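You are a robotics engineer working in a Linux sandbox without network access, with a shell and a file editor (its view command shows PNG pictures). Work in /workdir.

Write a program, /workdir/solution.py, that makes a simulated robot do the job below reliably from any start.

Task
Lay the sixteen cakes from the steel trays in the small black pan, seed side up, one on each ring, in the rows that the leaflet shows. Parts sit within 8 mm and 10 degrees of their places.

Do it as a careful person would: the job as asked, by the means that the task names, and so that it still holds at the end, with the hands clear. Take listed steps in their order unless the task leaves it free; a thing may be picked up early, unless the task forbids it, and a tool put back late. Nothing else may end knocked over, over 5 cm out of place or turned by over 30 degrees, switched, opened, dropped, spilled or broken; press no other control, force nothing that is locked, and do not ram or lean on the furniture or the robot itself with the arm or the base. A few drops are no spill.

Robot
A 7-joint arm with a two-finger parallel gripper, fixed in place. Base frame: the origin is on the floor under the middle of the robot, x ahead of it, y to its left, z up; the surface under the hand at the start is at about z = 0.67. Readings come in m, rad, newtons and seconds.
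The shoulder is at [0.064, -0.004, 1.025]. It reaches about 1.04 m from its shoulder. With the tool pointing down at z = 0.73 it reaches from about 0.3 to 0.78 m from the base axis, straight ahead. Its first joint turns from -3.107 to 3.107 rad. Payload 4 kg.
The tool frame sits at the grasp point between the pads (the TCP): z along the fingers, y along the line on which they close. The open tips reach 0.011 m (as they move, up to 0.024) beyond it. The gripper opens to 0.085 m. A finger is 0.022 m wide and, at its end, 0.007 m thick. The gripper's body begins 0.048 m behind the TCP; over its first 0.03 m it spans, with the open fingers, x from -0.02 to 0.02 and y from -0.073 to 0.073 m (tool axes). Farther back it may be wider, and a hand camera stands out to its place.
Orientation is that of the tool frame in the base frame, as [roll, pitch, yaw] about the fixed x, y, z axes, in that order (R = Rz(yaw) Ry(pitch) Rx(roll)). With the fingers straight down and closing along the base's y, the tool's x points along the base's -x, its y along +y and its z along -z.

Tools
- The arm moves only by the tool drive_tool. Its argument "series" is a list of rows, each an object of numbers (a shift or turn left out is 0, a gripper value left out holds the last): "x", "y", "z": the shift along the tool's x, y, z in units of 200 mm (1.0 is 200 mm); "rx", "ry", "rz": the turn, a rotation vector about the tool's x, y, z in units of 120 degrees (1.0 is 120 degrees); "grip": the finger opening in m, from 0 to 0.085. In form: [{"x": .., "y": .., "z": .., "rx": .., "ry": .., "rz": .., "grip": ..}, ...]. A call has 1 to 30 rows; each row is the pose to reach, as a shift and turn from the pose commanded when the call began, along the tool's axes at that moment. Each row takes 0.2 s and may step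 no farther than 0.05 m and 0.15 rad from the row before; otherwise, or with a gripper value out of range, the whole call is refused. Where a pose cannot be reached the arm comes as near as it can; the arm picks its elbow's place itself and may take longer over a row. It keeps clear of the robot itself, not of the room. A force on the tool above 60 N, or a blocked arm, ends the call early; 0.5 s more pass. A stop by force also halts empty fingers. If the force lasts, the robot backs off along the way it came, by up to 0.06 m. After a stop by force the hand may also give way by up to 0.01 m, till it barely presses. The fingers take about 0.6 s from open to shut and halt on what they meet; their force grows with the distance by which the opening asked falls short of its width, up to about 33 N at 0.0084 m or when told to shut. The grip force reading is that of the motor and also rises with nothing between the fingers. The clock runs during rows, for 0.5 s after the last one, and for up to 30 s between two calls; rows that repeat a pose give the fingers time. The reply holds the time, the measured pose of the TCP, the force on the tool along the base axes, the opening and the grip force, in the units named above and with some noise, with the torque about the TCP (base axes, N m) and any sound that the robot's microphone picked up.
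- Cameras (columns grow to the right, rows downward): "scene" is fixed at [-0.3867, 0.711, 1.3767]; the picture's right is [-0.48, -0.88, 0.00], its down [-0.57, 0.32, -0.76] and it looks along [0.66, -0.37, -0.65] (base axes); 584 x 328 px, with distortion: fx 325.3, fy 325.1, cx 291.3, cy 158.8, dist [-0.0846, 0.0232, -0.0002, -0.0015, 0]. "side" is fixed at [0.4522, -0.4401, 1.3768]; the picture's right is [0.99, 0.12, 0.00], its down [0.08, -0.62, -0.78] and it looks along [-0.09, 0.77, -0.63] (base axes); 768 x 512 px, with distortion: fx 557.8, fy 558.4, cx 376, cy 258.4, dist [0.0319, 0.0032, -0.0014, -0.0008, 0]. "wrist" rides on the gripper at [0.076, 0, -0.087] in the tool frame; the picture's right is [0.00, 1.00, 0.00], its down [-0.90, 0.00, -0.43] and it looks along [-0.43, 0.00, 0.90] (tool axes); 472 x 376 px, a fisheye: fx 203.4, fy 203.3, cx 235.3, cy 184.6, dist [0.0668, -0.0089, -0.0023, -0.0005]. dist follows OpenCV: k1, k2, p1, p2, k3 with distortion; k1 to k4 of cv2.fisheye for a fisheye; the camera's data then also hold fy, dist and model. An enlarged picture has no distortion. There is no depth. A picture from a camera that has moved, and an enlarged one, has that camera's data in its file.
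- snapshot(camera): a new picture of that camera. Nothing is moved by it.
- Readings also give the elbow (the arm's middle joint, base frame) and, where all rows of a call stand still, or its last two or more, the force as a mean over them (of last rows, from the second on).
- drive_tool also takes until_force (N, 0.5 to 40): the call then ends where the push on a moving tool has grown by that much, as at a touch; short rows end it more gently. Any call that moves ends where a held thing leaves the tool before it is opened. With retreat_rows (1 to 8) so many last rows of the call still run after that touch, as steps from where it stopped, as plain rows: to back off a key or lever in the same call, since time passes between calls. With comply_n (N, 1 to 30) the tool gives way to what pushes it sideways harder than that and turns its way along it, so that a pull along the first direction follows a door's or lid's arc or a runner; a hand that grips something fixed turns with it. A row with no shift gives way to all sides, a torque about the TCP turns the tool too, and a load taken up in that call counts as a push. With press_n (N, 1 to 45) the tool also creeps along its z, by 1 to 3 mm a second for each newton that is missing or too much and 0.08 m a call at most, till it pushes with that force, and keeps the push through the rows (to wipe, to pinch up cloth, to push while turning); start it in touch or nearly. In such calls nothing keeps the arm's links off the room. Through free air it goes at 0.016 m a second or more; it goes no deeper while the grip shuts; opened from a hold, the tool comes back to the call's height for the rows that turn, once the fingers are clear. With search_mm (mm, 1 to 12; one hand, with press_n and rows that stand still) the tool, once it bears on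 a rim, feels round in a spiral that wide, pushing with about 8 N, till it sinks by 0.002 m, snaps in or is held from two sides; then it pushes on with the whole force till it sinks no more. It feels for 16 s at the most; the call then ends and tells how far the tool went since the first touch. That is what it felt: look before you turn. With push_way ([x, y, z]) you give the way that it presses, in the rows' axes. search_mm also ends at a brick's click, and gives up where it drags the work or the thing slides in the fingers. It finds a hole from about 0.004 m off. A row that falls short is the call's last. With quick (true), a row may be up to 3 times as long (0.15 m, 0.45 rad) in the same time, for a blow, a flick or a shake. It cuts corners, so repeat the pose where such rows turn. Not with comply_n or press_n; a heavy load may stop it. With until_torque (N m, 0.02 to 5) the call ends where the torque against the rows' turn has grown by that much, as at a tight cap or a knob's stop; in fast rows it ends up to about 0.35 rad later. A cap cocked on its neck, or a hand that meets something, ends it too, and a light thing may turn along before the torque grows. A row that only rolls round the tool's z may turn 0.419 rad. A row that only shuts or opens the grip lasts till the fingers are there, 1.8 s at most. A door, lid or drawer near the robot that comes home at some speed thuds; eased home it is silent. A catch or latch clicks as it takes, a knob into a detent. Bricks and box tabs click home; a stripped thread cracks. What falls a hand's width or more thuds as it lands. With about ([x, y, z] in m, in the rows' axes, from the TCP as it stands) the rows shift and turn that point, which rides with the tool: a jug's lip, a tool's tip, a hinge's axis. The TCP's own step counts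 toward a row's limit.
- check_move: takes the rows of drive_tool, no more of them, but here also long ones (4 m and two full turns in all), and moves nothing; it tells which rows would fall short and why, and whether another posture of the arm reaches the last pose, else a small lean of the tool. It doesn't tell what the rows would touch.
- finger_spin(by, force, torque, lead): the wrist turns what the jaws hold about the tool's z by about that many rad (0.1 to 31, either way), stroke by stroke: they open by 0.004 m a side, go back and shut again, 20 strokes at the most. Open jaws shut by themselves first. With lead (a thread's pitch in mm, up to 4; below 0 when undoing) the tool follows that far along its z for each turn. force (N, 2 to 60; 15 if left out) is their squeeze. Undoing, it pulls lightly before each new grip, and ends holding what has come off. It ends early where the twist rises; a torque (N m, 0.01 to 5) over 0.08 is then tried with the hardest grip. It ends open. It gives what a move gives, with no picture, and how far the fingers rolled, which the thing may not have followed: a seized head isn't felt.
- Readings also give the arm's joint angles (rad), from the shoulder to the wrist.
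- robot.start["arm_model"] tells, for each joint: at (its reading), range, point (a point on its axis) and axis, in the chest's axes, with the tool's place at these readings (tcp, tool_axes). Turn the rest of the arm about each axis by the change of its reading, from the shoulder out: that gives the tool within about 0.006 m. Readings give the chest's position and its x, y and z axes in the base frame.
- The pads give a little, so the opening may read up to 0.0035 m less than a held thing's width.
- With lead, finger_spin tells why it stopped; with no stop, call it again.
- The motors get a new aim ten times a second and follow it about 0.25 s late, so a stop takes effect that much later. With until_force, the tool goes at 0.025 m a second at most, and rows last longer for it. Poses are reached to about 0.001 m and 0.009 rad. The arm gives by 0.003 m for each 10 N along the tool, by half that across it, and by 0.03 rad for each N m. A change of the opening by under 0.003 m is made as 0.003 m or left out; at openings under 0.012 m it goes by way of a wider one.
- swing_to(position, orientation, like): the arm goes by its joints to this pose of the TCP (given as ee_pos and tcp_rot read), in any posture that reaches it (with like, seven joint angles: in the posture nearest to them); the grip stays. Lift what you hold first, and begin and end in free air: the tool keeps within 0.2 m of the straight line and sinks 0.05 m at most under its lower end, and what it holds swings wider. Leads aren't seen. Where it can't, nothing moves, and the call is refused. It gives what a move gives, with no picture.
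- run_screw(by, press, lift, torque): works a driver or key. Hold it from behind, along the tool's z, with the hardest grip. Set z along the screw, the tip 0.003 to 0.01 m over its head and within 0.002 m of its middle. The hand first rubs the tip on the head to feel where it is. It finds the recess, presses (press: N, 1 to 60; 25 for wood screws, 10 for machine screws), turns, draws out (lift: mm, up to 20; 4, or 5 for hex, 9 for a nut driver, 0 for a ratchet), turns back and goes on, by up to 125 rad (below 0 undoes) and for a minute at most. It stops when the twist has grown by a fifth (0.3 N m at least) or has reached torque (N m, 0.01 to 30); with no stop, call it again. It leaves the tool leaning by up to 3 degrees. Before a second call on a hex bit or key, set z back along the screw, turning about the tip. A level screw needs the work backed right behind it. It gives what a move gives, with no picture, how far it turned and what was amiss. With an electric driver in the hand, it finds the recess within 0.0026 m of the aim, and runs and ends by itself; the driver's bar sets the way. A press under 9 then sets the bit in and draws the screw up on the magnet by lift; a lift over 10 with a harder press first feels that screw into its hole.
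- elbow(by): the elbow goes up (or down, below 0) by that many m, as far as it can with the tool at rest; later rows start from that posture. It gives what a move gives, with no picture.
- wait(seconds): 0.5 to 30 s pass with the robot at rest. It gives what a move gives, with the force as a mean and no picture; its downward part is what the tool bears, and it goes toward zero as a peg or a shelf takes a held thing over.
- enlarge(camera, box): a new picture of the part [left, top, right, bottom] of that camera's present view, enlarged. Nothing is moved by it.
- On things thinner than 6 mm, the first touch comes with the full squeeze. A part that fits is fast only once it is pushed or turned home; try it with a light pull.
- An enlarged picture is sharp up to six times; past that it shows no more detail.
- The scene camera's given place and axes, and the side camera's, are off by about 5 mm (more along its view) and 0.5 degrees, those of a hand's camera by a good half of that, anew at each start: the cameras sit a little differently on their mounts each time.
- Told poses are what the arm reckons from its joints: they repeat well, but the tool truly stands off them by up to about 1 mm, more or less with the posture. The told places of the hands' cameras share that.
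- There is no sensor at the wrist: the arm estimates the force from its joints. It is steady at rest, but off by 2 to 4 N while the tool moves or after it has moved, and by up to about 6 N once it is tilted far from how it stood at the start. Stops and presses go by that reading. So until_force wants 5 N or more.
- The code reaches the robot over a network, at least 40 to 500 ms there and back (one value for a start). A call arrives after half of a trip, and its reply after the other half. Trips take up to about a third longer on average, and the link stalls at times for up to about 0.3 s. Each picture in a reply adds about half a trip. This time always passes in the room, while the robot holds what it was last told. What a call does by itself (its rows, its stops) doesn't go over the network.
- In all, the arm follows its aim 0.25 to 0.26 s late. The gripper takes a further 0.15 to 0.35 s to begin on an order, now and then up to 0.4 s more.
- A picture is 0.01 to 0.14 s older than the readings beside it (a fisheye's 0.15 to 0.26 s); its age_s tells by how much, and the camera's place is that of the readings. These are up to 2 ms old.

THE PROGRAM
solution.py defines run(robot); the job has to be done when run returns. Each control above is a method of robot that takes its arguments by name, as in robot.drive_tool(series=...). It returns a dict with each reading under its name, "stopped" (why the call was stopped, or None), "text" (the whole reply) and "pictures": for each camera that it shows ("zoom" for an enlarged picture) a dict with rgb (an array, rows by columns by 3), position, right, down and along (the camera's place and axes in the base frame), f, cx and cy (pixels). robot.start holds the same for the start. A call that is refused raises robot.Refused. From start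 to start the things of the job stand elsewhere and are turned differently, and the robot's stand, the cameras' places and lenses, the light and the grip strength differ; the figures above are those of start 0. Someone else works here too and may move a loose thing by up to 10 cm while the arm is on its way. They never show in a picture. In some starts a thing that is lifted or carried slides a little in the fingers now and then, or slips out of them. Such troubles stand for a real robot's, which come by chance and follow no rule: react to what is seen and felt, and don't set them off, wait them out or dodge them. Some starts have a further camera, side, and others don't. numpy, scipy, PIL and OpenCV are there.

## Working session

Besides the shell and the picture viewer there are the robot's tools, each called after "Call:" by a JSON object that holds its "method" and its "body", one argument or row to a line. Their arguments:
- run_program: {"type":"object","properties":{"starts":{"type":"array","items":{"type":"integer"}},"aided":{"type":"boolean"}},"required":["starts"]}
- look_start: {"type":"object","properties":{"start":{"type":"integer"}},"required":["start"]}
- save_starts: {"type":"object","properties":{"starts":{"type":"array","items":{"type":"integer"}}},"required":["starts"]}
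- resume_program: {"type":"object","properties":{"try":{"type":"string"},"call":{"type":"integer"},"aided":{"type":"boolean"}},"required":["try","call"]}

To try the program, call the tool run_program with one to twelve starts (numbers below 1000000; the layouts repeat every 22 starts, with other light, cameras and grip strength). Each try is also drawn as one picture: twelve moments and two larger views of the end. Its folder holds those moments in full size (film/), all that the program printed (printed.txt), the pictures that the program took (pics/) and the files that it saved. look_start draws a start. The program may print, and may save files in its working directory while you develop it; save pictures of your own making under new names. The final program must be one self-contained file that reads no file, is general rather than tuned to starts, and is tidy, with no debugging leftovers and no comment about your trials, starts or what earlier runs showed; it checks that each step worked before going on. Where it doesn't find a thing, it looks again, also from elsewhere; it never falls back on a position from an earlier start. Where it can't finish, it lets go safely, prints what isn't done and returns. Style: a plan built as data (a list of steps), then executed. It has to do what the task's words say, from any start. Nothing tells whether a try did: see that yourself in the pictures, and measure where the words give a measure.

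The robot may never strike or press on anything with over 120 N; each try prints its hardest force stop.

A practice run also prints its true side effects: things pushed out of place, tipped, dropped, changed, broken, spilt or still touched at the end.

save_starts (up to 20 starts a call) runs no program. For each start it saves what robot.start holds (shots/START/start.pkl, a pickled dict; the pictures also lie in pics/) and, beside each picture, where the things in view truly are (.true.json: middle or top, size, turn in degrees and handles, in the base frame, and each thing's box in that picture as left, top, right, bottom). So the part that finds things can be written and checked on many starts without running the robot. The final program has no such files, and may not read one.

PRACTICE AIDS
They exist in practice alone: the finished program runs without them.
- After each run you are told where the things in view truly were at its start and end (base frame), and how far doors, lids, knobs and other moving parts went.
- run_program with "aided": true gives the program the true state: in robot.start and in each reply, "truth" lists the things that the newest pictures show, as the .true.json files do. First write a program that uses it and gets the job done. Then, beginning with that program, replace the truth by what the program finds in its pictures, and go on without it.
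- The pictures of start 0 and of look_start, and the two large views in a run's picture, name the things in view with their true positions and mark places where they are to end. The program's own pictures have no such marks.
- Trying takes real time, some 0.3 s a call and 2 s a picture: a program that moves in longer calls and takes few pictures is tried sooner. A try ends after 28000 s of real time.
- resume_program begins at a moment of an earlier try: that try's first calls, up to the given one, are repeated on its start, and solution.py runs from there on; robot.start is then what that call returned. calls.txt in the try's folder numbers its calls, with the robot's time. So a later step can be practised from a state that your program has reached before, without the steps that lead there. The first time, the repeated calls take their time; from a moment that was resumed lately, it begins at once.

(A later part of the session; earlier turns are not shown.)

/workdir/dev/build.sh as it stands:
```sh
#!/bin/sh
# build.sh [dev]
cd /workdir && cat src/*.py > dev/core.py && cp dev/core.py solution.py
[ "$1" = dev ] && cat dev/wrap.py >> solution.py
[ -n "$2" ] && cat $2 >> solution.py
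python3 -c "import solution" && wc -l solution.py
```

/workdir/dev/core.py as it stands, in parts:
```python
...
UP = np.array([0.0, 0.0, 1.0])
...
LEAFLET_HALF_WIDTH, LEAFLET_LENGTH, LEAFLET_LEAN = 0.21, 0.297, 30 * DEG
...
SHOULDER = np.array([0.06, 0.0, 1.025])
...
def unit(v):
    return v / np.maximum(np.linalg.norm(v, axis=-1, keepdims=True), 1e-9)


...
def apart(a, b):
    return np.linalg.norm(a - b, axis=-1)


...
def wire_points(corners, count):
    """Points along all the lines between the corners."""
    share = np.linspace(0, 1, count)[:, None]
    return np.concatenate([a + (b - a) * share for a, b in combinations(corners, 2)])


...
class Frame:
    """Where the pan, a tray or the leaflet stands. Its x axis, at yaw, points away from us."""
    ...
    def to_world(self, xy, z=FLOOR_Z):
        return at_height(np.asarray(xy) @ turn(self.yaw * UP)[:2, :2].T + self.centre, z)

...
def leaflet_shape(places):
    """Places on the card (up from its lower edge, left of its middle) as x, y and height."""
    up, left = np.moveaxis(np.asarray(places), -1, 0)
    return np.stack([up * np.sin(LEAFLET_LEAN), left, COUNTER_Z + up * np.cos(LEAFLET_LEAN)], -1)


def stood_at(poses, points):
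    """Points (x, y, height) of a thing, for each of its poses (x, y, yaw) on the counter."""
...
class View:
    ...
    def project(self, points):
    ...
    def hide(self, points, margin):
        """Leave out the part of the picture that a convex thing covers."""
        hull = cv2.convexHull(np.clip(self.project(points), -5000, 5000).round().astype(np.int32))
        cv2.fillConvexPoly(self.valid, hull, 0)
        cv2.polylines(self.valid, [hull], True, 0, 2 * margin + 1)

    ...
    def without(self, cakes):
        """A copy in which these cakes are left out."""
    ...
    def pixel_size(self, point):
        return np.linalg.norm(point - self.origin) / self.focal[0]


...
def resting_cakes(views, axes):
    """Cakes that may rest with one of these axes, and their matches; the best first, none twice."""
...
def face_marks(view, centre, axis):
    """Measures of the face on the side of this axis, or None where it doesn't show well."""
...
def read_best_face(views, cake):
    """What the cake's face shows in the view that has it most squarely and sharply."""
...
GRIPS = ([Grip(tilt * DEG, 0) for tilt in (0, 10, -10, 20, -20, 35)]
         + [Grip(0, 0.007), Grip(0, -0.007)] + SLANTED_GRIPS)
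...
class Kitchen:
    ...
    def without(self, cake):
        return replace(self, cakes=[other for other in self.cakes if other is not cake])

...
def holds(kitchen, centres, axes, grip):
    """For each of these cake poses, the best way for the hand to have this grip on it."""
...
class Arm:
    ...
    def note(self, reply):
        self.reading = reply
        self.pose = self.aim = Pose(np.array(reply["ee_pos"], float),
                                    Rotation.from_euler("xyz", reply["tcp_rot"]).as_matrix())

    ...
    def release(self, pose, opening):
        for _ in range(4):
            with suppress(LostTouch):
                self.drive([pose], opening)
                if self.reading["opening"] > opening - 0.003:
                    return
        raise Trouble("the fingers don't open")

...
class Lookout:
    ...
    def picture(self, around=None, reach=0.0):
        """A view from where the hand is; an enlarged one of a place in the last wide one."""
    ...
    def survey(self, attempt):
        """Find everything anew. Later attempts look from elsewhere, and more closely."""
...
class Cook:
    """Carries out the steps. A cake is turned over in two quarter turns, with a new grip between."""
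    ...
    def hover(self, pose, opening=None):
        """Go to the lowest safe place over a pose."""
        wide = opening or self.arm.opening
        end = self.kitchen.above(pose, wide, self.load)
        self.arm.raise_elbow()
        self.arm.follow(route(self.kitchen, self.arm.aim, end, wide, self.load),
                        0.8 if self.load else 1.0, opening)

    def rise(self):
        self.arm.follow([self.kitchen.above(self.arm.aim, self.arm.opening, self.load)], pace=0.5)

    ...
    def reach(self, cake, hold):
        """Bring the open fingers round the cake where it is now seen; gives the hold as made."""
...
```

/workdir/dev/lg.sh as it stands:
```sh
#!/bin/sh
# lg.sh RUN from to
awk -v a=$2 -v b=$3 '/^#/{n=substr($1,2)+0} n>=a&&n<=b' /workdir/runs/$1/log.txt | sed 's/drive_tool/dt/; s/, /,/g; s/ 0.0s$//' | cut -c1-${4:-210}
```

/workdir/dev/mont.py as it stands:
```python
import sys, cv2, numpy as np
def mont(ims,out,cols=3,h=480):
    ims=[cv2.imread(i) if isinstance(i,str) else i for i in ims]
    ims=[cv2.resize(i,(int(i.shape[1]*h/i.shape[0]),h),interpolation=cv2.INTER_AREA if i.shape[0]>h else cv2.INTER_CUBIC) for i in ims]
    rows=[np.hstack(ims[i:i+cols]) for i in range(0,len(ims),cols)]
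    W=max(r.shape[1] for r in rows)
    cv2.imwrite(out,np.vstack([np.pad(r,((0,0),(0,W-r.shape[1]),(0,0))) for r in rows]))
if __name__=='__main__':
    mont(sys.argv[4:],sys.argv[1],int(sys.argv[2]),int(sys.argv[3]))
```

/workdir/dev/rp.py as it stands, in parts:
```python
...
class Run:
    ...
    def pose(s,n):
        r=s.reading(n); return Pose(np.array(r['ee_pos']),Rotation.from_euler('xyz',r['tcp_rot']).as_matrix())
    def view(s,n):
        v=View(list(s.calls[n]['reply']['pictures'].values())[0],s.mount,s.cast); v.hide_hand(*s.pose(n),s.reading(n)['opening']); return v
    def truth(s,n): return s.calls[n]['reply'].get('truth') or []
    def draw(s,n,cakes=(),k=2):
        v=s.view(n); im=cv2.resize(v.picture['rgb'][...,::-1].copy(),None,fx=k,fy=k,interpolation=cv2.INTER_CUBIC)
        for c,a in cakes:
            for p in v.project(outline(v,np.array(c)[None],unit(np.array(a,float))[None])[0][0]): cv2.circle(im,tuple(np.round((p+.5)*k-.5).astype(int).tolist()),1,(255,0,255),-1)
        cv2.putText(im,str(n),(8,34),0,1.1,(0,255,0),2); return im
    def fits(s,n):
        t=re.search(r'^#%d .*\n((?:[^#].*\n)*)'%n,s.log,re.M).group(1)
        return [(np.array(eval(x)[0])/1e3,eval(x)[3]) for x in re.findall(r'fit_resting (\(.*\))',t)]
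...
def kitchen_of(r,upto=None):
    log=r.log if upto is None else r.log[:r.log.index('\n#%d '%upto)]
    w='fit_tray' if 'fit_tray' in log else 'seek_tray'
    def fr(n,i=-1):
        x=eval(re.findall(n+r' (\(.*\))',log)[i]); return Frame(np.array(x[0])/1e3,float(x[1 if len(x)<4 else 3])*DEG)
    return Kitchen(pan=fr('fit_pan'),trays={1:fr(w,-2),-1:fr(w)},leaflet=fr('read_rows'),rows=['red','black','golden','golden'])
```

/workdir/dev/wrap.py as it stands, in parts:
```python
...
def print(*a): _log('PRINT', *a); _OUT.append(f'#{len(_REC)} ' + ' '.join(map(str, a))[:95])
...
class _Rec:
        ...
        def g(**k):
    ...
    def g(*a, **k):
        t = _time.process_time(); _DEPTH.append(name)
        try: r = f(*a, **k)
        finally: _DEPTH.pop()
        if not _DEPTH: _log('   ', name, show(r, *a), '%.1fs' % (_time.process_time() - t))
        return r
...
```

View /workdir/v/a.png

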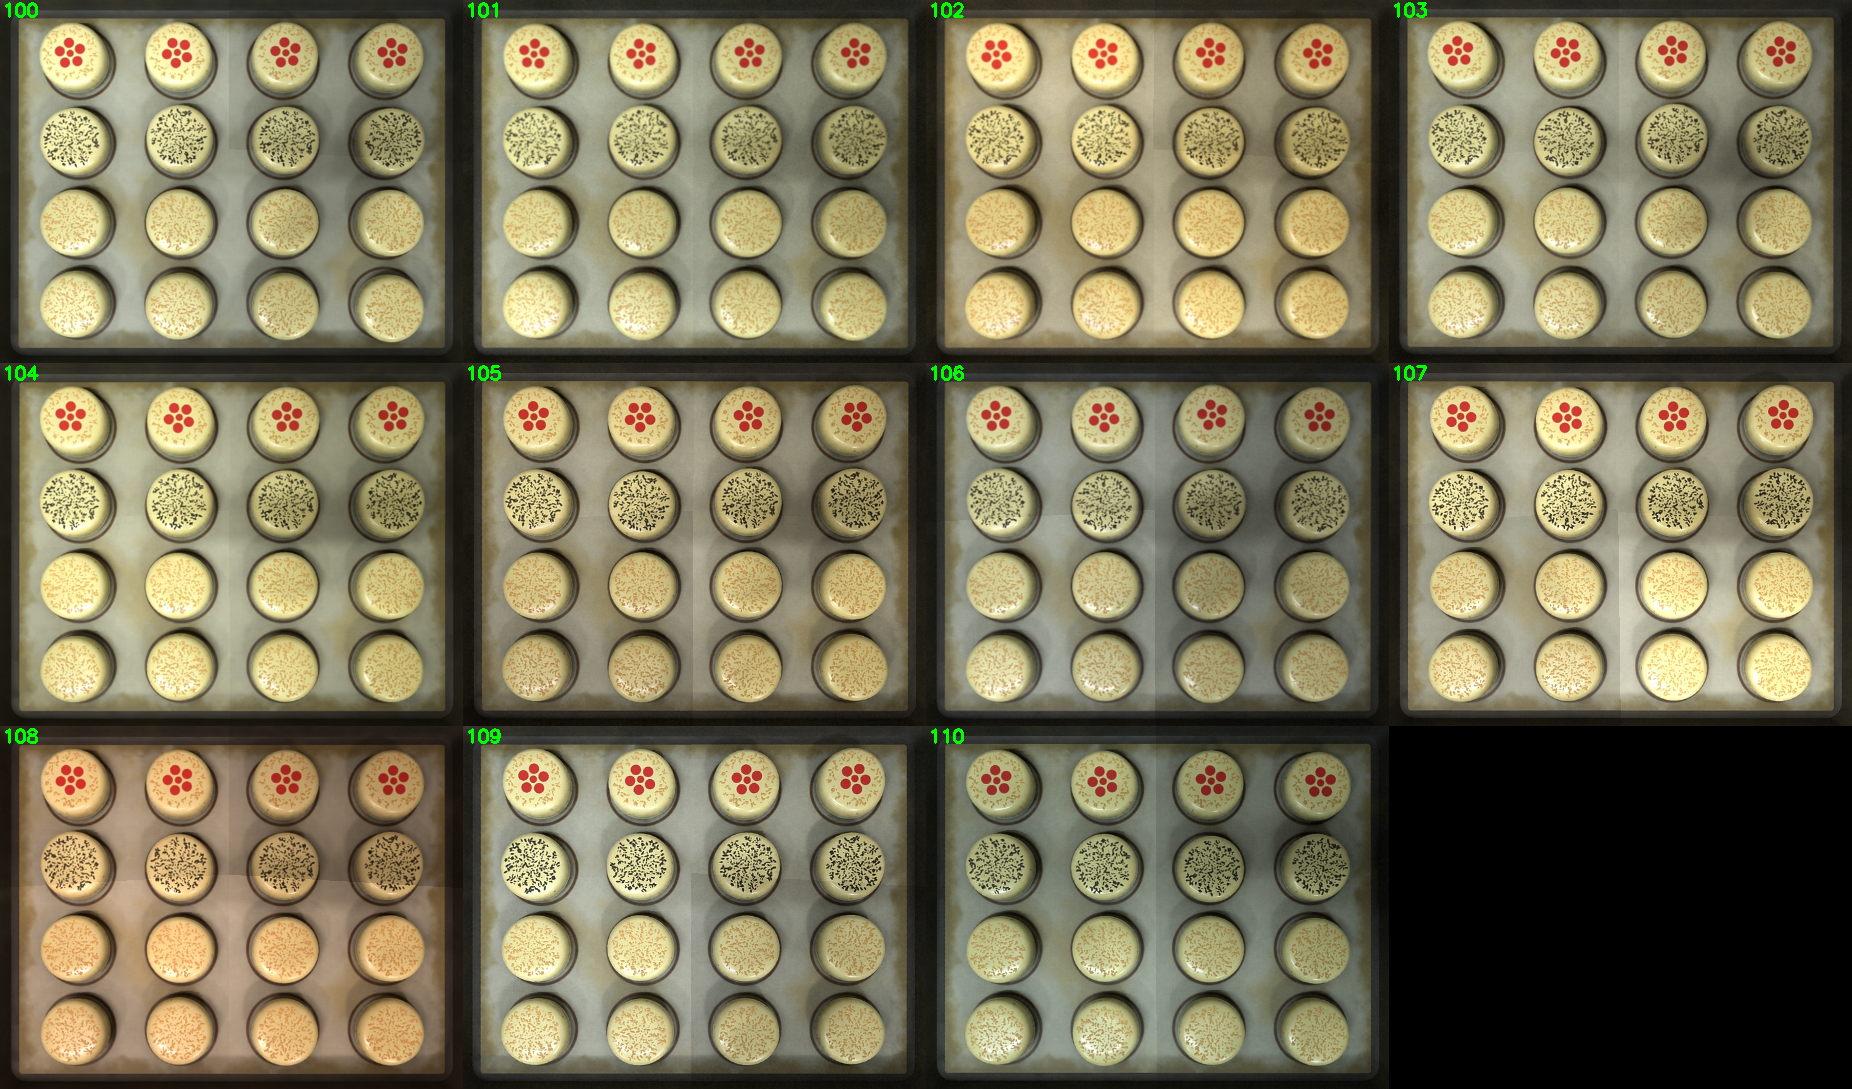

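```bash
cd /workdir/dev && cat > t13.py <<'E'
from rp import *
import os
from collections import Counter
for d in sorted(glob.glob('/workdir/runs/020*')):
    r=Run(os.path.basename(d)); R=[(n,c['reply']) for n,c in enumerate(r.calls) if c and 'opening' in c.get('reply',{})]
    o=np.array([x['opening'] for n,x in R]); g=np.array([x['grasp_force'] for n,x in R])
    # longest retry chain
    chain=best=0
    for c in r.calls[1:]:
        if c['name']=='drive_tool' and c['args']['series'][-1].get('grip',1)<.0525: chain+=1; best=max(best,chain)
        if c['name']=='snapshot': chain=0
    print(d[-3:],'min o',np.sort(o)[:3]*1e3,'gf>5 at o',sorted(set((o[g>5]*1e3).round().astype(int).tolist())),'max gf closed',g[o<.053].max(),'chain',best)
for s in (30,7,41):
    r=Run(f'019_start{s}'); print(Counter(tuple(t['size']) for n in r.pics[-12:] for t in r.truth(n)))
E
python3 t13.py; ./lg.sh 020_start103 262 263 130; ./lg.sh 020_start107 242 243 130;  ./lg.sh 020_start110 237 238 130; ./lg.sh 020_start101 56 57 130
python3 - <<'E'
import sys; sys.path.insert(0,'/workdir/dev')
from rp import *
ims=[]
for s,n in ((101,57),(103,263),(107,243),(110,238)):
    r=Run(f'020_start{s}'); ims.append(r.draw(n,r.fits(n)))
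mont(ims,'/workdir/v/a.png',4,330)
E
```

```text
100 min o [44.8 44.8 45.1] gf>5 at o [45, 46, 47, 48, 49, 50] max gf closed 18.2 chain 11
101 min o [44.8 47.7 47.7] gf>5 at o [45, 49, 50] max gf closed 19.7 chain 4
102 min o [49. 49. 49.] gf>5 at o [49] max gf closed 7.0 chain 3
103 min o [43.2 44.  47.6] gf>5 at o [43, 44, 48, 49] max gf closed 25.6 chain 3
104 min o [47.6 47.9 48.3] gf>5 at o [48, 50] max gf closed 18.4 chain 5
105 min o [42.2 44.8 48.1] gf>5 at o [42, 45, 48] max gf closed 19.8 chain 3
106 min o [44.  45.1 48.7] gf>5 at o [44, 45] max gf closed 16.0 chain 3
107 min o [44.5 48.4 48.4] gf>5 at o [44] max gf closed 14.1 chain 3
108 min o [44.8 45.2 46. ] gf>5 at o [45, 46, 48, 49] max gf closed 21.3 chain 3
109 min o [43.7 45.  48. ] gf>5 at o [44, 45, 49] max gf closed 22.0 chain 3
110 min o [48.9 48.9 48.9] gf>5 at o [49] max gf closed 18.1 chain 2
Counter({(0.053, 0.053, 0.019): 192})
Counter({(0.053, 0.053, 0.019): 192})
Counter({(0.053, 0.053, 0.019): 192})
#262 dt 7 t 476.8 [0.1962,0.6103,0.7431] F [2.4,0.2,2.3] o 0.066 gf 0.1 q [0.63,1.69,-1.51,0.89,0.78,1.32,1.51]  
#263 snapshot
    fit_resting ([199.1,607.6,683.0],'moved',[10.9,-4.1,0.0],[0.0,0.0,1.0],'match 0.04')
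PRINT stand_on_edge failed: a cake isn't seen where it should be
#242 dt 20 t 465.0 [0.3849,-0.6621,0.7423] F [1.5,-1.2,2.8] o 0.0668 gf 0.1 q [-1.76,1.49,-1.02,0.96,0.26,0.75,1.35]  
#243 snapshot
    fit_resting ([384.4,-673.0,683.0],'moved',[-10.4,-9.3,0.0],[0.0,0.0,1.0],'match 0.08')
PRINT stand_on_edge failed: a cake isn't seen where it should be
#237 dt 20 t 501.3 [0.0792,0.6481,0.7437] F [-1.6,1.9,0.9] o 0.0664 gf 0.1 q [1.0,1.37,-0.83,0.89,0.23,1.14,-1.49]  
#238 snapshot
    fit_resting ([66.8,629.1,683.0],'moved',[-6.8,-18.3,0.0],[0.0,0.0,1.0],'match 0.10')
PRINT stand_on_edge failed: a cake isn't seen where it should be
#56 dt 19 t 127.3 [0.1628,0.6947,0.7431] F [-1.0,1.5,2.3] o 0.0656 gf 0.0 q [1.37,1.29,-0.49,0.68,0.68,1.26,1.49]  
#57 snapshot
    fit_resting ([173.9,698.9,683.0],'moved',[7.8,3.4,0.0],[0.0,0.0,1.0],'match 0.06')
PRINT lay_on_ring failed: a cake isn't seen where it should be
```

View /workdir/v/a.png

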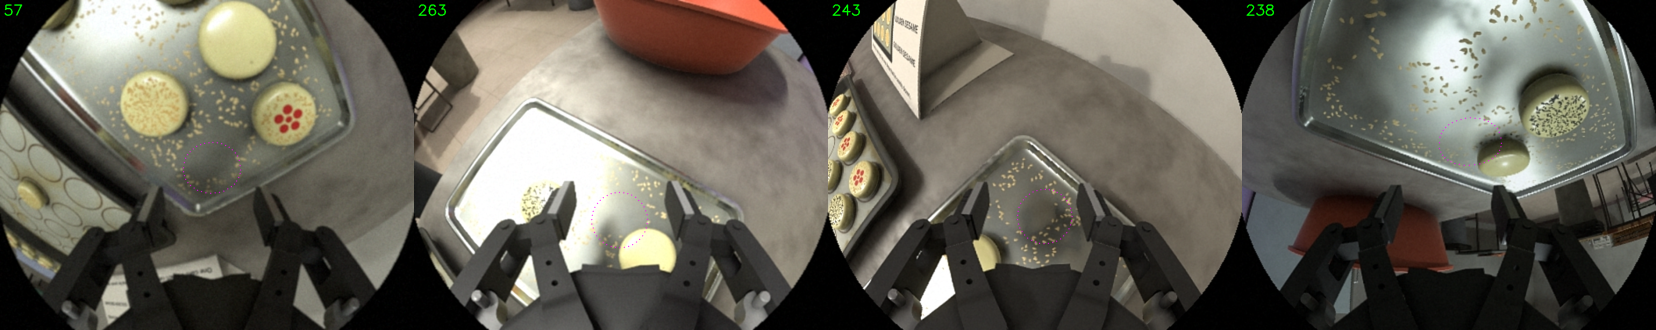

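```bash
cd /workdir/dev && cat x1.py x2.py x3.py x4.py | cut -c1-230; grep -il dent ../runs/*/printed.txt ../runs/*/log.txt | head
```

```text
def _width(cook, cake):
    cook.lookout.picture(); v = cook.lookout.picture(cake.centre, 0.045); A = v.axes; out = []
    for s in np.arange(0.86, 1.04, 0.005):
        v.axes = A * (s, 1, 1); out.append((fit_pose([v], lambda p: (cake.centre + p, np.tile(UP, (len(p), 1))), [0.003, 0.003, 0.001], 150)[2], s))
    return '%.1f(%.2f)' % (max(out)[1] * 53, max(out)[0])
def _run(robot):
    global _CAP; _CAP = 5000
    cook = Cook(robot); k = cook.kitchen; arm = cook.arm; cook.lookout.survey(0)
    cakes = sorted(k.cakes, key=lambda c: apart(c.centre, SHOULDER))
    for prof, cake in zip(_PROFS, cakes):
        hold = holds(k.without(cake), cake.centre[None], UP[None], GRIPS[0])[0]
        pose = Pose(hold.centre - hold.rotation @ hold.offset, hold.rotation)
        cook.hover(pose, hold.opening); w0 = _width(cook, cake); arm.lower(pose); res = []
        for i in range(14):
            r = robot.drive_tool(series=[{'grip': g / 1e3} for g in prof])
            res.append('%.0f/%.1f%s' % (r['opening'] * 1e4, r['grasp_force'], '!' if r['stopped'] else ''))
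            robot.drive_tool(series=[{'grip': 0.066}])
        cook.rise(); _bi.print(prof, w0, _width(cook, cake), ' '.join(res))
_PROFS = [(45, 45), (55, 52, 49, 46, 46), (54, 51, 48, 48), (48, 48), (55.5, 52.5, 49.5, 49.5), (50, 50), (57, 53.5, 50.3, 47, 47)]

def _run(robot):
    global _CAP; _CAP = 5000
    cook = Cook(robot); k = cook.kitchen; arm = cook.arm; cook.lookout.survey(0)
    cakes = sorted(k.cakes, key=lambda c: apart(c.centre, SHOULDER)); f = open('x.txt', 'w')
    S = lambda r: '%.0f/%.1f%s' % (r['opening'] * 1e4, r['grasp_force'], '!' if r['stopped'] else '')
    sg = [1]
    def mv(prof):
        sg[0] *= -1
        t = cook.t; r = robot.drive_tool(series=[{'grip': g / 1e3, 'x': sg[0] * 0.006 * ((i + 1) % 2)} for i, g in enumerate(prof)]); cook.t = r['clock']
        return '%s@%.1f' % (S(r), cook.t - t)
    for (start, profs), cake in zip(_PROFS, cakes):
        hold = holds(k.without(cake), cake.centre[None], UP[None], GRIPS[0])[0]
        pose = Pose(hold.centre - hold.rotation @ hold.offset + 0.001 * UP, hold.rotation)
        cook.hover(pose, hold.opening); arm.lower(pose); res = []
        for i in range(12):
            cook.t = robot.drive_tool(series=[{'grip': start / 1e3}])['clock']
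            out = [mv(p) for p in profs]; out.append(S(robot.wait(seconds=0.5))); res.append('>'.join(out))
        arm.note(robot.drive_tool(series=[{'grip': 0.066}]))
        cook.rise(); _bi.print(start, profs, ' '.join(res), file=f)
    f.close()
_PROFS = [(70, [(48,)]), (70, [(48, 48)]), (70, [(48,) * 3]), (70, [(48,) * 5]), (57, [(54,), (51,), (48,)]), (70, [(57,)]), (60, [(57, 57, 54, 54, 51, 51, 51, 48)])]

def _run(robot):
    global _CAP; _CAP = 5000
    cook = Cook(robot); k = cook.kitchen; arm = cook.arm; cook.lookout.survey(0)
    cakes = sorted(k.cakes, key=lambda c: apart(c.centre, SHOULDER)); f = open('x.txt', 'w')
    S = lambda: '%.0f/%.1f%s' % (arm.reading['opening'] * 1e4, arm.reading['grasp_force'], '!' if arm.reading['stopped'] else '')
    def go(pose, pace):
        out = ''
        for _ in range(3):
            try: arm.follow([pose], pace); return out + S()
            except Trouble: out += '(%.0f)' % ((arm.pose.position[2] - 0.697) * 1e3)
        return out
    for grip, cake in zip((48, 46, 47, 49.5), cakes):
        hold = holds(k.without(cake), cake.centre[None], UP[None], GRIPS[0])[0]; res = []
        cook.hover(Pose(hold.centre - hold.rotation @ hold.offset, hold.rotation), hold.opening)
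        for i in range(9):
            T = robot.snapshot(camera='wrist')['truth']; t = min(T, key=lambda t: apart(np.array(t['centre']), cake.centre))
            if 3 < t['tilt'] < 177 or apart(np.array(t['centre']), cake.centre) > 0.012: res.append('lost'); break
            cake.centre = at_height(t['centre'], 0.683)
            pose = Pose(cake.centre - hold.rotation @ hold.offset, hold.rotation)
            go(pose, 0.3)
            with suppress(Trouble): arm.set_opening(grip / 1e3)
            out = [S()]; arm.pause(); out.append(S())
            up = Pose(pose.position + 0.047 * UP, pose.rotation)
            out.append(go(up, 0.5)); arm.pause(); out.append(S())
            if arm.reading['grasp_force'] > 0.3: out.append(go(pose, 0.3))
            else: out.append('SLIP')
            with suppress(Trouble): arm.set_opening(0.066)
            go(up, 0.5); res.append('>'.join(out))
        _bi.print(grip, '  '.join(res), file=f)
    f.close()

def _run(robot):
    global _CAP; _CAP = 5000
    cook = Cook(robot); k = cook.kitchen; arm = cook.arm; cook.lookout.survey(0)
    cakes = sorted(k.cakes, key=lambda c: apart(c.centre, SHOULDER)); f = open('x.txt', 'w')
    S = lambda: '%.0f/%.1f%s' % (arm.reading['opening'] * 1e4, arm.reading['grasp_force'], '!' if arm.reading['stopped'] else '')
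    V = [(49.5,), (53, 49.5), (52.2, 49), (51.2, 48), (50.5,)]; res = {v: [] for v in V}
    for cake in cakes[:5]:
        hold = holds(k.without(cake), cake.centre[None], UP[None], GRIPS[0])[0]
        pose = Pose(cake.centre - hold.rotation @ hold.offset, hold.rotation)
        cook.hover(pose, hold.opening); arm.lower(pose)
        for v in V * 2:
            for g in v:
                with suppress(Trouble): arm.set_opening(g / 1e3)
            out = [S()]
            with suppress(Trouble): arm.drive([Pose(pose.position + 0.0003 * i * UP, pose.rotation) for i in range(1, 13)])
            out.append(S())
            with suppress(Trouble): arm.drive([pose], 0.066)
            if arm.reading['stopped']:
                with suppress(Trouble): arm.drive([pose], 0.066)
            res[v].append('>'.join(out))
        cook.rise()
    for v in V: _bi.print(v, ' '.join(res[v]), file=f)
    f.close()
```

```bash
cd /workdir/dev && cat > t14.py <<'E'
from rp import *
import os
from collections import defaultdict
T=defaultdict(lambda:[0,0]); U=defaultdict(lambda:[0,0]); V=defaultdict(lambda:[0,0])
for d in sorted(glob.glob('/workdir/runs/020*')+glob.glob('/workdir/runs/01[789]*')):
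    C=pickle.load(open(d+'/rec.pkl','rb'))['calls']; s=''; last=.085
    for n,c in enumerate(C[:-3]):
        g=lambda c:c['args']['series'][-1].get('grip') if c['name']=='drive_tool' else None
        if g(c) and g(c)<.0525:
            bad=bool(g(C[n+1])) or bool(g(C[n+2]))
            s+=('1' if g(C[n+1]) else '2') if bad else '.'
            T[round(g(c)*1e3,1)][bad]+=1; U[last][bad]+=1
            R=Rotation.from_euler('xyz',c['reply']['tcp_rot']).as_matrix(); V[round(np.degrees(np.arccos(-R[2,2]))/10)*10][bad]+=1
        if g(c): last=g(c)
    print(os.path.basename(d),s)
print(dict(T),dict(U),dict(V))
E
python3 t14.py
```

```text
017_start19 .1.2.......1.2.21122.....122....2.2..1121.
017_start2 ...2.21.222.12....12.....1..2.1....2..
017_start6 .............2....22....2...
018_start30 ..2....2...2.12...2..21221.22......212..1..2..
018_start41 2.1........2..1..........11.....2...22.
018_start53 .2...2..1...1...2..........1....2...2..1...
018_start7 22.2.2.....1.1.12.2.....1..1..122.1.2..1..2.1.
019_start30 2...2...22.222....222222222...2.....2.2...2..22...2..
019_start41 .............2.1...12........12.2.1.....
019_start7 ..2.2..2.2...22...1.2..2.2.11..2..22..2..1.2..
020_start100 .12....22221..11.122..2212222222....122111..12..1.2.....
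020_start101 ....1.....2..222.2..1......2..1.11.
020_start102 ....22.2..............2....1.
020_start103 ...22.12.2......2.22.2.....1.22..1...
020_start104 .222.2....2.22.2..2...222.1.11.22..222.2.2222.1.2..
020_start105 ...1..1.2..2......2..2...1..12...
020_start106 ..............2..1...1...12..
020_start107 ......1...............22..1.
020_start108 ......12..12.1..22..22.....2.1..2.2.2.
020_start109 ...2.1..2...12..2.....2.....2...
020_start110 ...........2..1.1..........
{49.5: [162, 59], 49.1: [82, 58], 49.9: [118, 53], 49.3: [92, 48], 49.7: [83, 39], np.float64(47.1): [1, 4], np.float64(46.7): [2, 2], np.float64(47.5): [0, 3], np.float64(46.9): [0, 3], np.float64(47.3): [2, 2], np.float64(42.4): [1, 0], np.float64(42.6): [2, 0]} {0.066: [543, 270], 0.059: [2, 1]} {0: [223, 118], 10: [121, 54], 20: [24, 11], 40: [100, 43], 50: [54, 34], 30: [16, 9], 60: [7, 2]}
```

```bash
cd /workdir/runs && cut -c1-70 011_start3/printed.txt | head -8; cut -c1-70 011_start58/printed.txt | head -8; grep -rl -i "spoil\|side effects" --include=*.txt . | head; cd ../dev; for s in 100 107 110 104; do grep -E "resting_cakes|cakes_near" ../runs/020_start$s/log.txt | tail -4 | cut -c1-330; done
```

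```text
(45, 45) 52.2(0.79) 51.1(0.75) 468/4.3 460/2.1 472/4.3 464/5.2 468/4.4
(55, 52, 49, 46, 46) 52.2(0.75) 52.5(0.75) 476/1.5! 464/2.5 464/3.0 46
(54, 51, 48, 48) 54.9(0.65) 54.9(0.66) 480/2.8 480/3.3 480/2.6 484/1.8
(48, 48) 51.7(0.80) 52.2(0.80) 428/14.7 488/2.2 491/1.7! 488/2.3 491/2
(55.5, 52.5, 49.5, 49.5) 53.5(0.75) 54.1(0.75) 491/2.3 449/16.7 491/2.
(50, 50) 52.5(0.73) 54.9(0.74) 508/1.1 504/1.1! 508/1.2 497/1.9 508/0.
(57, 53.5, 50.3, 47, 47) 51.9(0.77) 53.5(0.78) 476/3.6 472/3.6 476/4.2
 | calls 274 cpu 13
(45, 45) 53.3(0.75) 50.4(0.77) 469/4.7 458/5.9 458/5.8 469/4.0! 458/2.
(55, 52, 49, 46, 46) 53.0(0.66) 52.2(0.68) 476/2.3! 455/5.0 473/2.4! 4
(54, 51, 48, 48) 53.5(0.76) 52.7(0.77) 476/3.9 476/4.1 476/3.6 476/4.2
(48, 48) 53.3(0.75) 53.8(0.74) 486/3.6! 430/16.3 486/2.1 479/2.5 486/2
(55.5, 52.5, 49.5, 49.5) 54.1(0.73) 51.4(0.74) 500/1.3 493/2.1 493/1.8
(50, 50) 54.1(0.74) 54.6(0.74) 504/1.4 486/2.7 500/1.4 504/0.5 508/0.2
(57, 53.5, 50.3, 47, 47) 52.7(0.78) 51.1(0.78) 473/4.0 479/2.1! 469/3.
 | calls 274 cpu 13
    resting_cakes 420,261:0.79 760,208:0.79 312,273:0.79 467,307:0.79 169,533:0.78 245,551:0.78 708,164:0.77 372,213:0.77 255,333:0.76 360,320:0.76 572,295:0.76 301,379:0.75 525,247:0.75 454,415:0.74 394,473:0.73 513,355:0.73 560,258:0.33 473,202:0.31 211,303:0.29 4.0s
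    resting_cakes 467,307:0.79 313,273:0.79 420,261:0.79 372,213:0.77 431,152:0.76 525,247:0.76 479,201:0.75 255,333:0.75 572,295:0.75 360,320:0.75 454,415:0.74 346,425:0.74 301,379:0.74 407,367:0.73 513,355:0.73 394,473:0.72 224,317:0.40 563,259:0.32 318,423:0.31 443,90:0.30 519,216:0.30 3.6s
    resting_cakes 332,290:0.59 364,212:0.51 544,245:0.50 398,156:0.49 322,266:0.47 419,125:0.46 241,293:0.45 393,180:0.45 395,248:0.41 436,286:0.39 256,317:0.37 386,336:0.37 546,196:0.36 511,215:0.36 297,249:0.35 359,294:0.35 467,171:0.34 187,324:0.33 278,231:0.33 433,191:0.32 453,124:0.32 389,286:0.32 437,226:0.31 675,173:0.30 
    cakes_near [([255.1, 333.4, 683.0], [0.0, 0.0, 1.0])] 10.1s
    resting_cakes 448,-327:0.78 416,-173:0.78 434,-433:0.77 388,-385:0.76 554,-314:0.76 299,-608:0.75 476,-113:0.75 614,-257:0.75 494,-372:0.74 508,-267:0.74 235,-531:0.74 568,-208:0.73 522,-162:0.73 356,-231:0.71 461,-219:0.71 402,-278:0.70 396,-417:0.35 230,-304:0.35 562,-176:0.33 607,-222:0.32 542,-240:0.31 4.0s
    resting_cakes 417,-173:0.80 448,-326:0.78 434,-433:0.77 388,-385:0.77 554,-314:0.76 462,-220:0.76 477,-113:0.76 522,-162:0.76 508,-267:0.75 494,-372:0.75 568,-208:0.75 615,-256:0.74 296,-290:0.74 342,-337:0.71 402,-279:0.66 356,-231:0.65 363,-384:0.36 562,-176:0.34 405,-427:0.33 596,-213:0.32 4.3s
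    resting_cakes 385,-403:0.50 279,-256:0.50 438,-96:0.47 280,-288:0.43 366,-297:0.41 348,-233:0.41 448,-200:0.41 335,-405:0.38 317,-231:0.37 355,-371:0.37 426,-297:0.37 477,-246:0.37 388,-159:0.36 398,-254:0.34 311,-324:0.34 501,-361:0.34 472,-68:0.33 251,-284:0.32 344,-204:0.32 265,-309:0.32 567,-140:0.31 224,-286:0.31 329,-3
    cakes_near [([344.3, -338.3, 683.0], [0.0, 0.0, 1.0]), ([390.2, -386.1, 683.0], [0.0, 0.0, 1.0])] 15.7s
    resting_cakes 439,282:0.52 135,336:0.52 289,289:0.47 255,332:0.47 332,419:0.42 291,334:0.39 90,354:0.39 282,383:0.38 193,281:0.38 397,242:0.37 439,229:0.37 330,322:0.37 255,221:0.37 439,311:0.35 287,221:0.35 384,371:0.35 272,161:0.34 361,205:0.34 339,143:0.33 293,180:0.33 465,258:0.33 230,244:0.32 341,225:0.31 258,255:0.31 3
    cakes_near [([371.8, 235.9, 683.0], [0.0, 0.0, 1.0]), ([419.2, 282.9, 683.0], [0.0, 0.0, 1.0])] 15.7s
    cakes_near [([325.5, 190.3, 683.0], [0.0, 0.0, 1.0])] 10.3s
    cakes_near [([147.5, 369.0, 683.0], [0.0, 0.0, 1.0])] 9.8s
    resting_cakes 466,379:0.78 526,319:0.76 314,346:0.76 432,226:0.76 479,273:0.75 573,366:0.74 254,404:0.74 373,286:0.73 419,333:0.71 454,484:0.70 513,425:0.70 407,439:0.70 394,545:0.69 301,451:0.67 347,498:0.66 360,392:0.64 417,200:0.41 226,388:0.41 449,163:0.40 567,335:0.30 510,278:0.29 348,524:0.28 4.0s
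    resting_cakes 398,214:0.59 241,366:0.51 544,321:0.47 421,232:0.45 439,295:0.45 393,252:0.45 417,191:0.44 435,359:0.41 341,377:0.40 511,287:0.36 386,407:0.36 298,320:0.36 215,400:0.36 371,267:0.35 467,243:0.34 394,326:0.34 187,398:0.34 329,533:0.32 452,195:0.32 342,277:0.32 430,159:0.32 204,428:0.31 333,310:0.30 450,263:0.30 
    cakes_near [([432.3, 227.4, 683.0], [0.0, 0.0, 1.0])] 10.4s
    cakes_near [([254.1, 404.4, 683.0], [0.0, 0.0, 1.0])] 9.7s
```

```bash
cd /workdir/dev && cat > t15.py <<'E'
from rp import *
import os
from multiprocessing import Pool
def one(d):
    r=Run(os.path.basename(d)); out=[]
    z=[n for n in r.pics if r.calls[n]['name']=='enlarge']
    for q in [n for n in z if all(m in z for m in range(n-3,n))]:
        rest=[n for n in z if n>q][:4]; ns=list(range(q-4,q+1))+[rest[0]-1,*rest[:2],rest[2]-1,*rest[2:]]
        views=[r.view(n) for n in ns]; k=kitchen_of(r)
        card = leaflet_shape(list(product((0, LEAFLET_LENGTH),(-LEAFLET_HALF_WIDTH, LEAFLET_HALF_WIDTH))))
        card = stood_at([np.append(k.leaflet.centre, k.leaflet.yaw)], card)[0]
        for v in views: v.hide(wire_points(card, 6), 2)
        fits=resting_cakes(views,[UP]); C=list(fits); m=list(fits.values())+[0]
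        marks=[]
        for c in C[:16]:
            vs=sorted(views,key=lambda v:-unit(v.origin-c.centre)@c.axis/v.pixel_size(c.centre))
            mk=next(filter(None,(face_marks(v,c.centre,c.axis) for v in vs)),None); marks.append((read_best_face(views,c),mk))
        out.append((d[-3:],q,m[14:17],marks,[c.centre for c,(f,_) in zip(C,marks) if f is None]))
    return out
if __name__=='__main__':
    O=sum(Pool(2).map(one,sorted(glob.glob('/workdir/runs/'+sys.argv[1]))),[])
    print(' | '.join('%s#%d %s%s'%(a,b,np.round(m,2).tolist(),n or '') for a,b,m,_,n in O if m[1]<.6 or m[2]>.4 or n))
    for f in ('red','black','golden','plain'):
        M=np.array([mk for o in O for g,mk in o[3] if g==f]); M=np.c_[M,M[:,1]/M[:,2]]; print(f,len(M),np.percentile(M,[0,50,100],axis=0).T.round(4).tolist())
E
time python3 t15.py '020*'
```

```text
100#382 [0.73, 0.73, 0.42] | 101#66 [0.64, 0.58, 0.34] | 101#333 [0.7, 0.68, 0.43] | 102#22 [0.59, 0.57, 0.3] | 102#312 [0.66, 0.65, 0.43] | 104#352 [0.68, 0.64, 0.42] | 104#445 [0.66, 0.64, 0.41] | 105#397 [0.73, 0.73, 0.4] | 106#380 [0.72, 0.72, 0.42] | 107#254 [0.7, 0.63, 0.41] | 108#21 [0.7, 0.66, 0.41] | 108#327 [0.7, 0.7, 0.42] | 108#400 [0.73, 0.73, 0.46] | 109#385 [0.74, 0.74, 0.41] | 110#341 [0.76, 0.76, 0.42] | 110#405 [0.76, 0.74, 0.47]
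red 148 [[0.3297, 0.3716, 0.4001], [0.0843, 0.1154, 0.1316], [0.0199, 0.0347, 0.0409], [2.6688, 3.3016, 4.9796]]
black 122 [[0.0, 0.0, 0.0], [0.0802, 0.1188, 0.1791], [0.007, 0.0152, 0.0291], [4.2936, 7.9928, 14.0027]]
golden 268 [[0.0, 0.0, 0.0], [0.0198, 0.0329, 0.0647], [0.0198, 0.0259, 0.0389], [0.6126, 1.2562, 1.7353]]
plain 54 [[0.0, 0.0, 0.0], [0.0014, 0.0028, 0.0046], [0.0017, 0.0024, 0.0036], [0.5624, 1.1404, 1.5899]]
real	1m16.077s
user	2m19.132s
sys	0m6.224s
```

```bash
cd /workdir/dev && cat > x8.py <<'E'

def _run(robot):
    cook = Cook(robot); k = cook.kitchen; arm = cook.arm; cook.lookout.survey(0)
    S = lambda r: '%.1f/%.1f%s' % (r['opening'] * 1e3, r['grasp_force'], '!' if r['stopped'] else '')
    for face, g in (('red', 37), ('black', 41), ('golden', 44)):
        cake = min((c for c in k.cakes if c.face == face), key=lambda c: apart(c.centre, SHOULDER))
        hold = min((holds(k.without(cake), cake.centre[None], UP[None], gr)[0] for gr in GRIPS[:3]), key=lambda h: h.cost)
        cook.reach(cake, hold)
        out = [S(robot.drive_tool(series=[{'grip': g / 1e3}]))] + [S(robot.wait(seconds=0.5)) for _ in range(4)]
        arm.note(robot.drive_tool(series=[{'grip': 0.066}])); arm.release(arm.aim, 0.066); cook.rise()
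        _bi.print(face, g, out)
E
./build.sh dev dev/x8.py
```

```text
1606 solution.py
```

Call:
{"method": "run_program", "body": {
  "starts": [105],
  "aided": true
}}

```text
start 105: the program ran to its end; ended at 109 s after 65 calls; force stops 0; side effects: none; picture: runs/021_start105/film.png
truly, at the start (base frame, m): red stamped cake middle [0.238, 0.479, 0.683], turned -1.0 degrees; red stamped cake middle [0.635, 0.013, 0.683], turned -159.0 degrees; red stamped cake middle [0.786, 0.051, 0.683], turned -79.0 degrees; red stamped cake middle [0.284, 0.631, 0.683], turned -12.0 degrees; black sesame cake middle [0.686, 0.059, 0.683], turned 156.0 degrees; black sesame cake middle [0.19, 0.434, 0.683], turned -37.0 degrees; black sesame cake middle [0.836, 0.096, 0.683], turned -136.0 degrees; black sesame cake middle [0.235, 0.584, 0.683], turned 154.0 degrees; golden sesame cake middle [0.136, 0.49, 0.683], turned -137.0 degrees; golden sesame cake middle [0.739, 0.005, 0.683], turned -147.0 degrees; golden sesame cake middle [0.336, 0.575, 0.683], turned 11.0 degrees; golden sesame cake middle [0.784, 0.153, 0.683], turned 11.0 degrees; golden sesame cake middle [0.688, -0.044, 0.683], turned -51.0 degrees; golden sesame cake middle [0.185, 0.539, 0.683], turned 96.0 degrees; golden sesame cake middle [0.735, 0.106, 0.683], turned -146.0 degrees; golden sesame cake middle [0.288, 0.529, 0.683], turned 43.0 degrees
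truly, at the end (base frame, m): red stamped cake middle [0.237, 0.479, 0.683], turned -2.0 degrees; red stamped cake middle [0.635, 0.013, 0.683], turned -159.0 degrees; red stamped cake middle [0.786, 0.051, 0.683], turned -79.0 degrees; red stamped cake middle [0.284, 0.631, 0.683], turned -12.0 degrees; black sesame cake middle [0.687, 0.059, 0.683], turned 156.0 degrees; black sesame cake middle [0.19, 0.434, 0.683], turned -37.0 degrees; black sesame cake middle [0.836, 0.096, 0.683], turned -136.0 degrees; black sesame cake middle [0.234, 0.584, 0.683], turned 154.0 degrees; golden sesame cake middle [0.136, 0.49, 0.683], turned -138.0 degrees; golden sesame cake middle [0.739, 0.005, 0.683], turned -147.0 degrees; golden sesame cake middle [0.336, 0.575, 0.683], turned 11.0 degrees; golden sesame cake middle [0.784, 0.153, 0.683], turned 11.0 degrees; golden sesame cake middle [0.688, -0.044, 0.683], turned -51.0 degrees; golden sesame cake middle [0.185, 0.538, 0.683], turned 96.0 degrees; golden sesame cake middle [0.735, 0.106, 0.683], turned -146.0 degrees; golden sesame cake middle [0.288, 0.529, 0.683], turned 43.0 degrees
red 37 ['40.0/10.2', '40.0/10.2', '40.0/10.3', '40.0/10.5', '40.0/10.8']
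black 41 ['43.7/6.9', '43.7/6.9', '43.7/6.4', '43.7/6.7', '43.7/6.8']
golden 44 ['45.1/3.7', '45.5/4.2', '45.5/4.5', '45.5/3.9', '45.5/4.1']
 | calls 65 cpu 8
```

```bash
cd /workdir/dev; cat > x8.py <<'E'

def _run(robot):
    cook = Cook(robot); k = cook.kitchen; arm = cook.arm; lk = cook.lookout; lk.survey(0); used = []
    S = lambda r: '%.1f/%.1f%s' % (r['opening'] * 1e3, r['grasp_force'], '!' if r['stopped'] else '')
    for face, g in (('red', 15), ('black', 30), ('golden', 37), ('golden', 41), ('golden', 44), ('golden', 49.1)):
        cake = min((c for c in k.cakes if c.face == face and c not in used), key=lambda c: apart(c.centre, SHOULDER)); used.append(cake)
        hold = min((holds(k.without(cake), cake.centre[None], UP[None], gr)[0] for gr in GRIPS[:3]), key=lambda h: h.cost)
        cook.hover(hold.pose, hold.opening); lk.picture(); lk.picture(cake.centre, 0.04); a = len(_REC)
        cook.reach(cake, hold); out = []
        for _ in range(20 if g > 49 else 1):
            robot.drive_tool(series=[{'grip': g / 1e3}]); out.append(S(robot.wait(seconds=2.5)))
            arm.note(robot.drive_tool(series=[{'grip': 0.066}])); arm.release(arm.aim, 0.066)
        cook.rise(); lk.picture(); lk.picture(cake.centre, 0.04)
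        _bi.print(face, g, a, len(_REC), ' '.join(out))
E
./build.sh dev dev/x8.py
```

```text
1609 solution.py
```

Call:
{"method": "run_program", "body": {
  "starts": [100],
  "aided": true
}}

```text
start 100: the program ran to its end; ended at 322 s after 187 calls; force stops 0; side effects: row cake broken; picture: runs/022_start100/film.png
truly, at the start (base frame, m): red stamped cake middle [0.172, 0.48, 0.683], turned 1.0 degrees; red stamped cake middle [0.611, 0.074, 0.683], turned -160.0 degrees; red stamped cake middle [0.762, 0.107, 0.683], turned -81.0 degrees; red stamped cake middle [0.213, 0.633, 0.683], turned -10.0 degrees; black sesame cake middle [0.663, 0.118, 0.683], turned 154.0 degrees; black sesame cake middle [0.125, 0.433, 0.683], turned -35.0 degrees; black sesame cake middle [0.814, 0.15, 0.683], turned -138.0 degrees; black sesame cake middle [0.165, 0.584, 0.683], turned 156.0 degrees; golden sesame cake middle [0.069, 0.487, 0.683], turned -135.0 degrees; golden sesame cake middle [0.714, 0.062, 0.683], turned -148.0 degrees; golden sesame cake middle [0.267, 0.579, 0.683], turned 13.0 degrees; golden sesame cake middle [0.763, 0.209, 0.683], turned 10.0 degrees; golden sesame cake middle [0.661, 0.014, 0.683], turned -53.0 degrees; golden sesame cake middle [0.117, 0.537, 0.683], turned 98.0 degrees; golden sesame cake middle [0.713, 0.164, 0.683], turned -148.0 degrees; golden sesame cake middle [0.22, 0.531, 0.683], turned 45.0 degrees
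truly, at the end (base frame, m): red stamped cake middle [0.173, 0.48, 0.683], turned 1.0 degrees; red stamped cake middle [0.611, 0.074, 0.683], turned -160.0 degrees; red stamped cake middle [0.762, 0.107, 0.683], turned -81.0 degrees; red stamped cake middle [0.213, 0.633, 0.683], turned -10.0 degrees; black sesame cake middle [0.664, 0.118, 0.683], turned 154.0 degrees; black sesame cake middle [0.125, 0.433, 0.683], turned -35.0 degrees; black sesame cake middle [0.814, 0.15, 0.683], turned -138.0 degrees; black sesame cake middle [0.165, 0.584, 0.683], turned 156.0 degrees; golden sesame cake middle [0.07, 0.488, 0.683], turned -136.0 degrees; golden sesame cake middle [0.714, 0.062, 0.683], turned -148.0 degrees; golden sesame cake middle [0.267, 0.579, 0.683], turned 13.0 degrees; golden sesame cake middle [0.763, 0.209, 0.683], turned 10.0 degrees; golden sesame cake middle [0.662, 0.014, 0.683], turned -51.0 degrees; golden sesame cake middle [0.118, 0.538, 0.683], turned 97.0 degrees; golden sesame cake middle [0.713, 0.164, 0.683], turned -148.0 degrees; golden sesame cake middle [0.221, 0.531, 0.683], turned 45.0 degrees
red 15 36 46 35.2/21.8
black 30 49 59 39.2/17.5
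golden 37 62 72 42.2/13.2
golden 41 75 85 44.0/7.9
golden 44 88 98 45.9/5.0
golden 49.1 101 187 49.2/2.0 48.8/2.2 49.6/1.4 50.0/1.2 49.6/1.8 50.0/1.4 49.6/1.3 49.2/1.9 50.0/0.5 50.0/1.0 49.6/1.4 50.0/1.5 49.6/1.6 49.2/1.7 49.2/1.8 50.0/1.1 49.6/1.6 50.0/0.8 49.6/1.2 50.3/1.0
 | calls 187 cpu 9
```

```bash
cd /workdir/dev; cat > t16.py <<'E'
from rp import *
r=Run('022_start100'); P=[(36,46),(49,59),(62,72),(75,85),(88,98),(101,187)]
rows=[]
for j in (0,1):
    ims=[]
    for p in P:
        n=p[j]; v=r.view(n); t=min(r.truth(n-1),key=lambda t:apart(np.array(t['centre'])[:2],r.pose(n).position[:2])); c=np.array(t['centre'])
        R=r.pose(n).rotation; f=Frame(c[:2],np.arctan2(R[1,0],R[0,0]))
        loc=np.stack(np.meshgrid(*[np.arange(.034,-.034,-.00027)]*2,indexing='ij'),-1)
        ims.append(cv2.remap(v.picture['rgb'][...,::-1].copy(),v.project(f.to_world(loc,.683)).astype(np.float32),None,cv2.INTER_LINEAR))
        if j: print(t['size'],t['name'])
    rows.append(np.hstack(ims))
cv2.imwrite('/workdir/v/a.png',np.vstack(rows))
E
python3 t16.py
```

```text
[0.053, 0.053, 0.019] red stamped cake
[0.053, 0.053, 0.019] black sesame cake
[0.053, 0.053, 0.019] golden sesame cake
[0.053, 0.053, 0.019] golden sesame cake
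[0.053, 0.053, 0.019] golden sesame cake
[0.053, 0.053, 0.019] golden sesame cake
```

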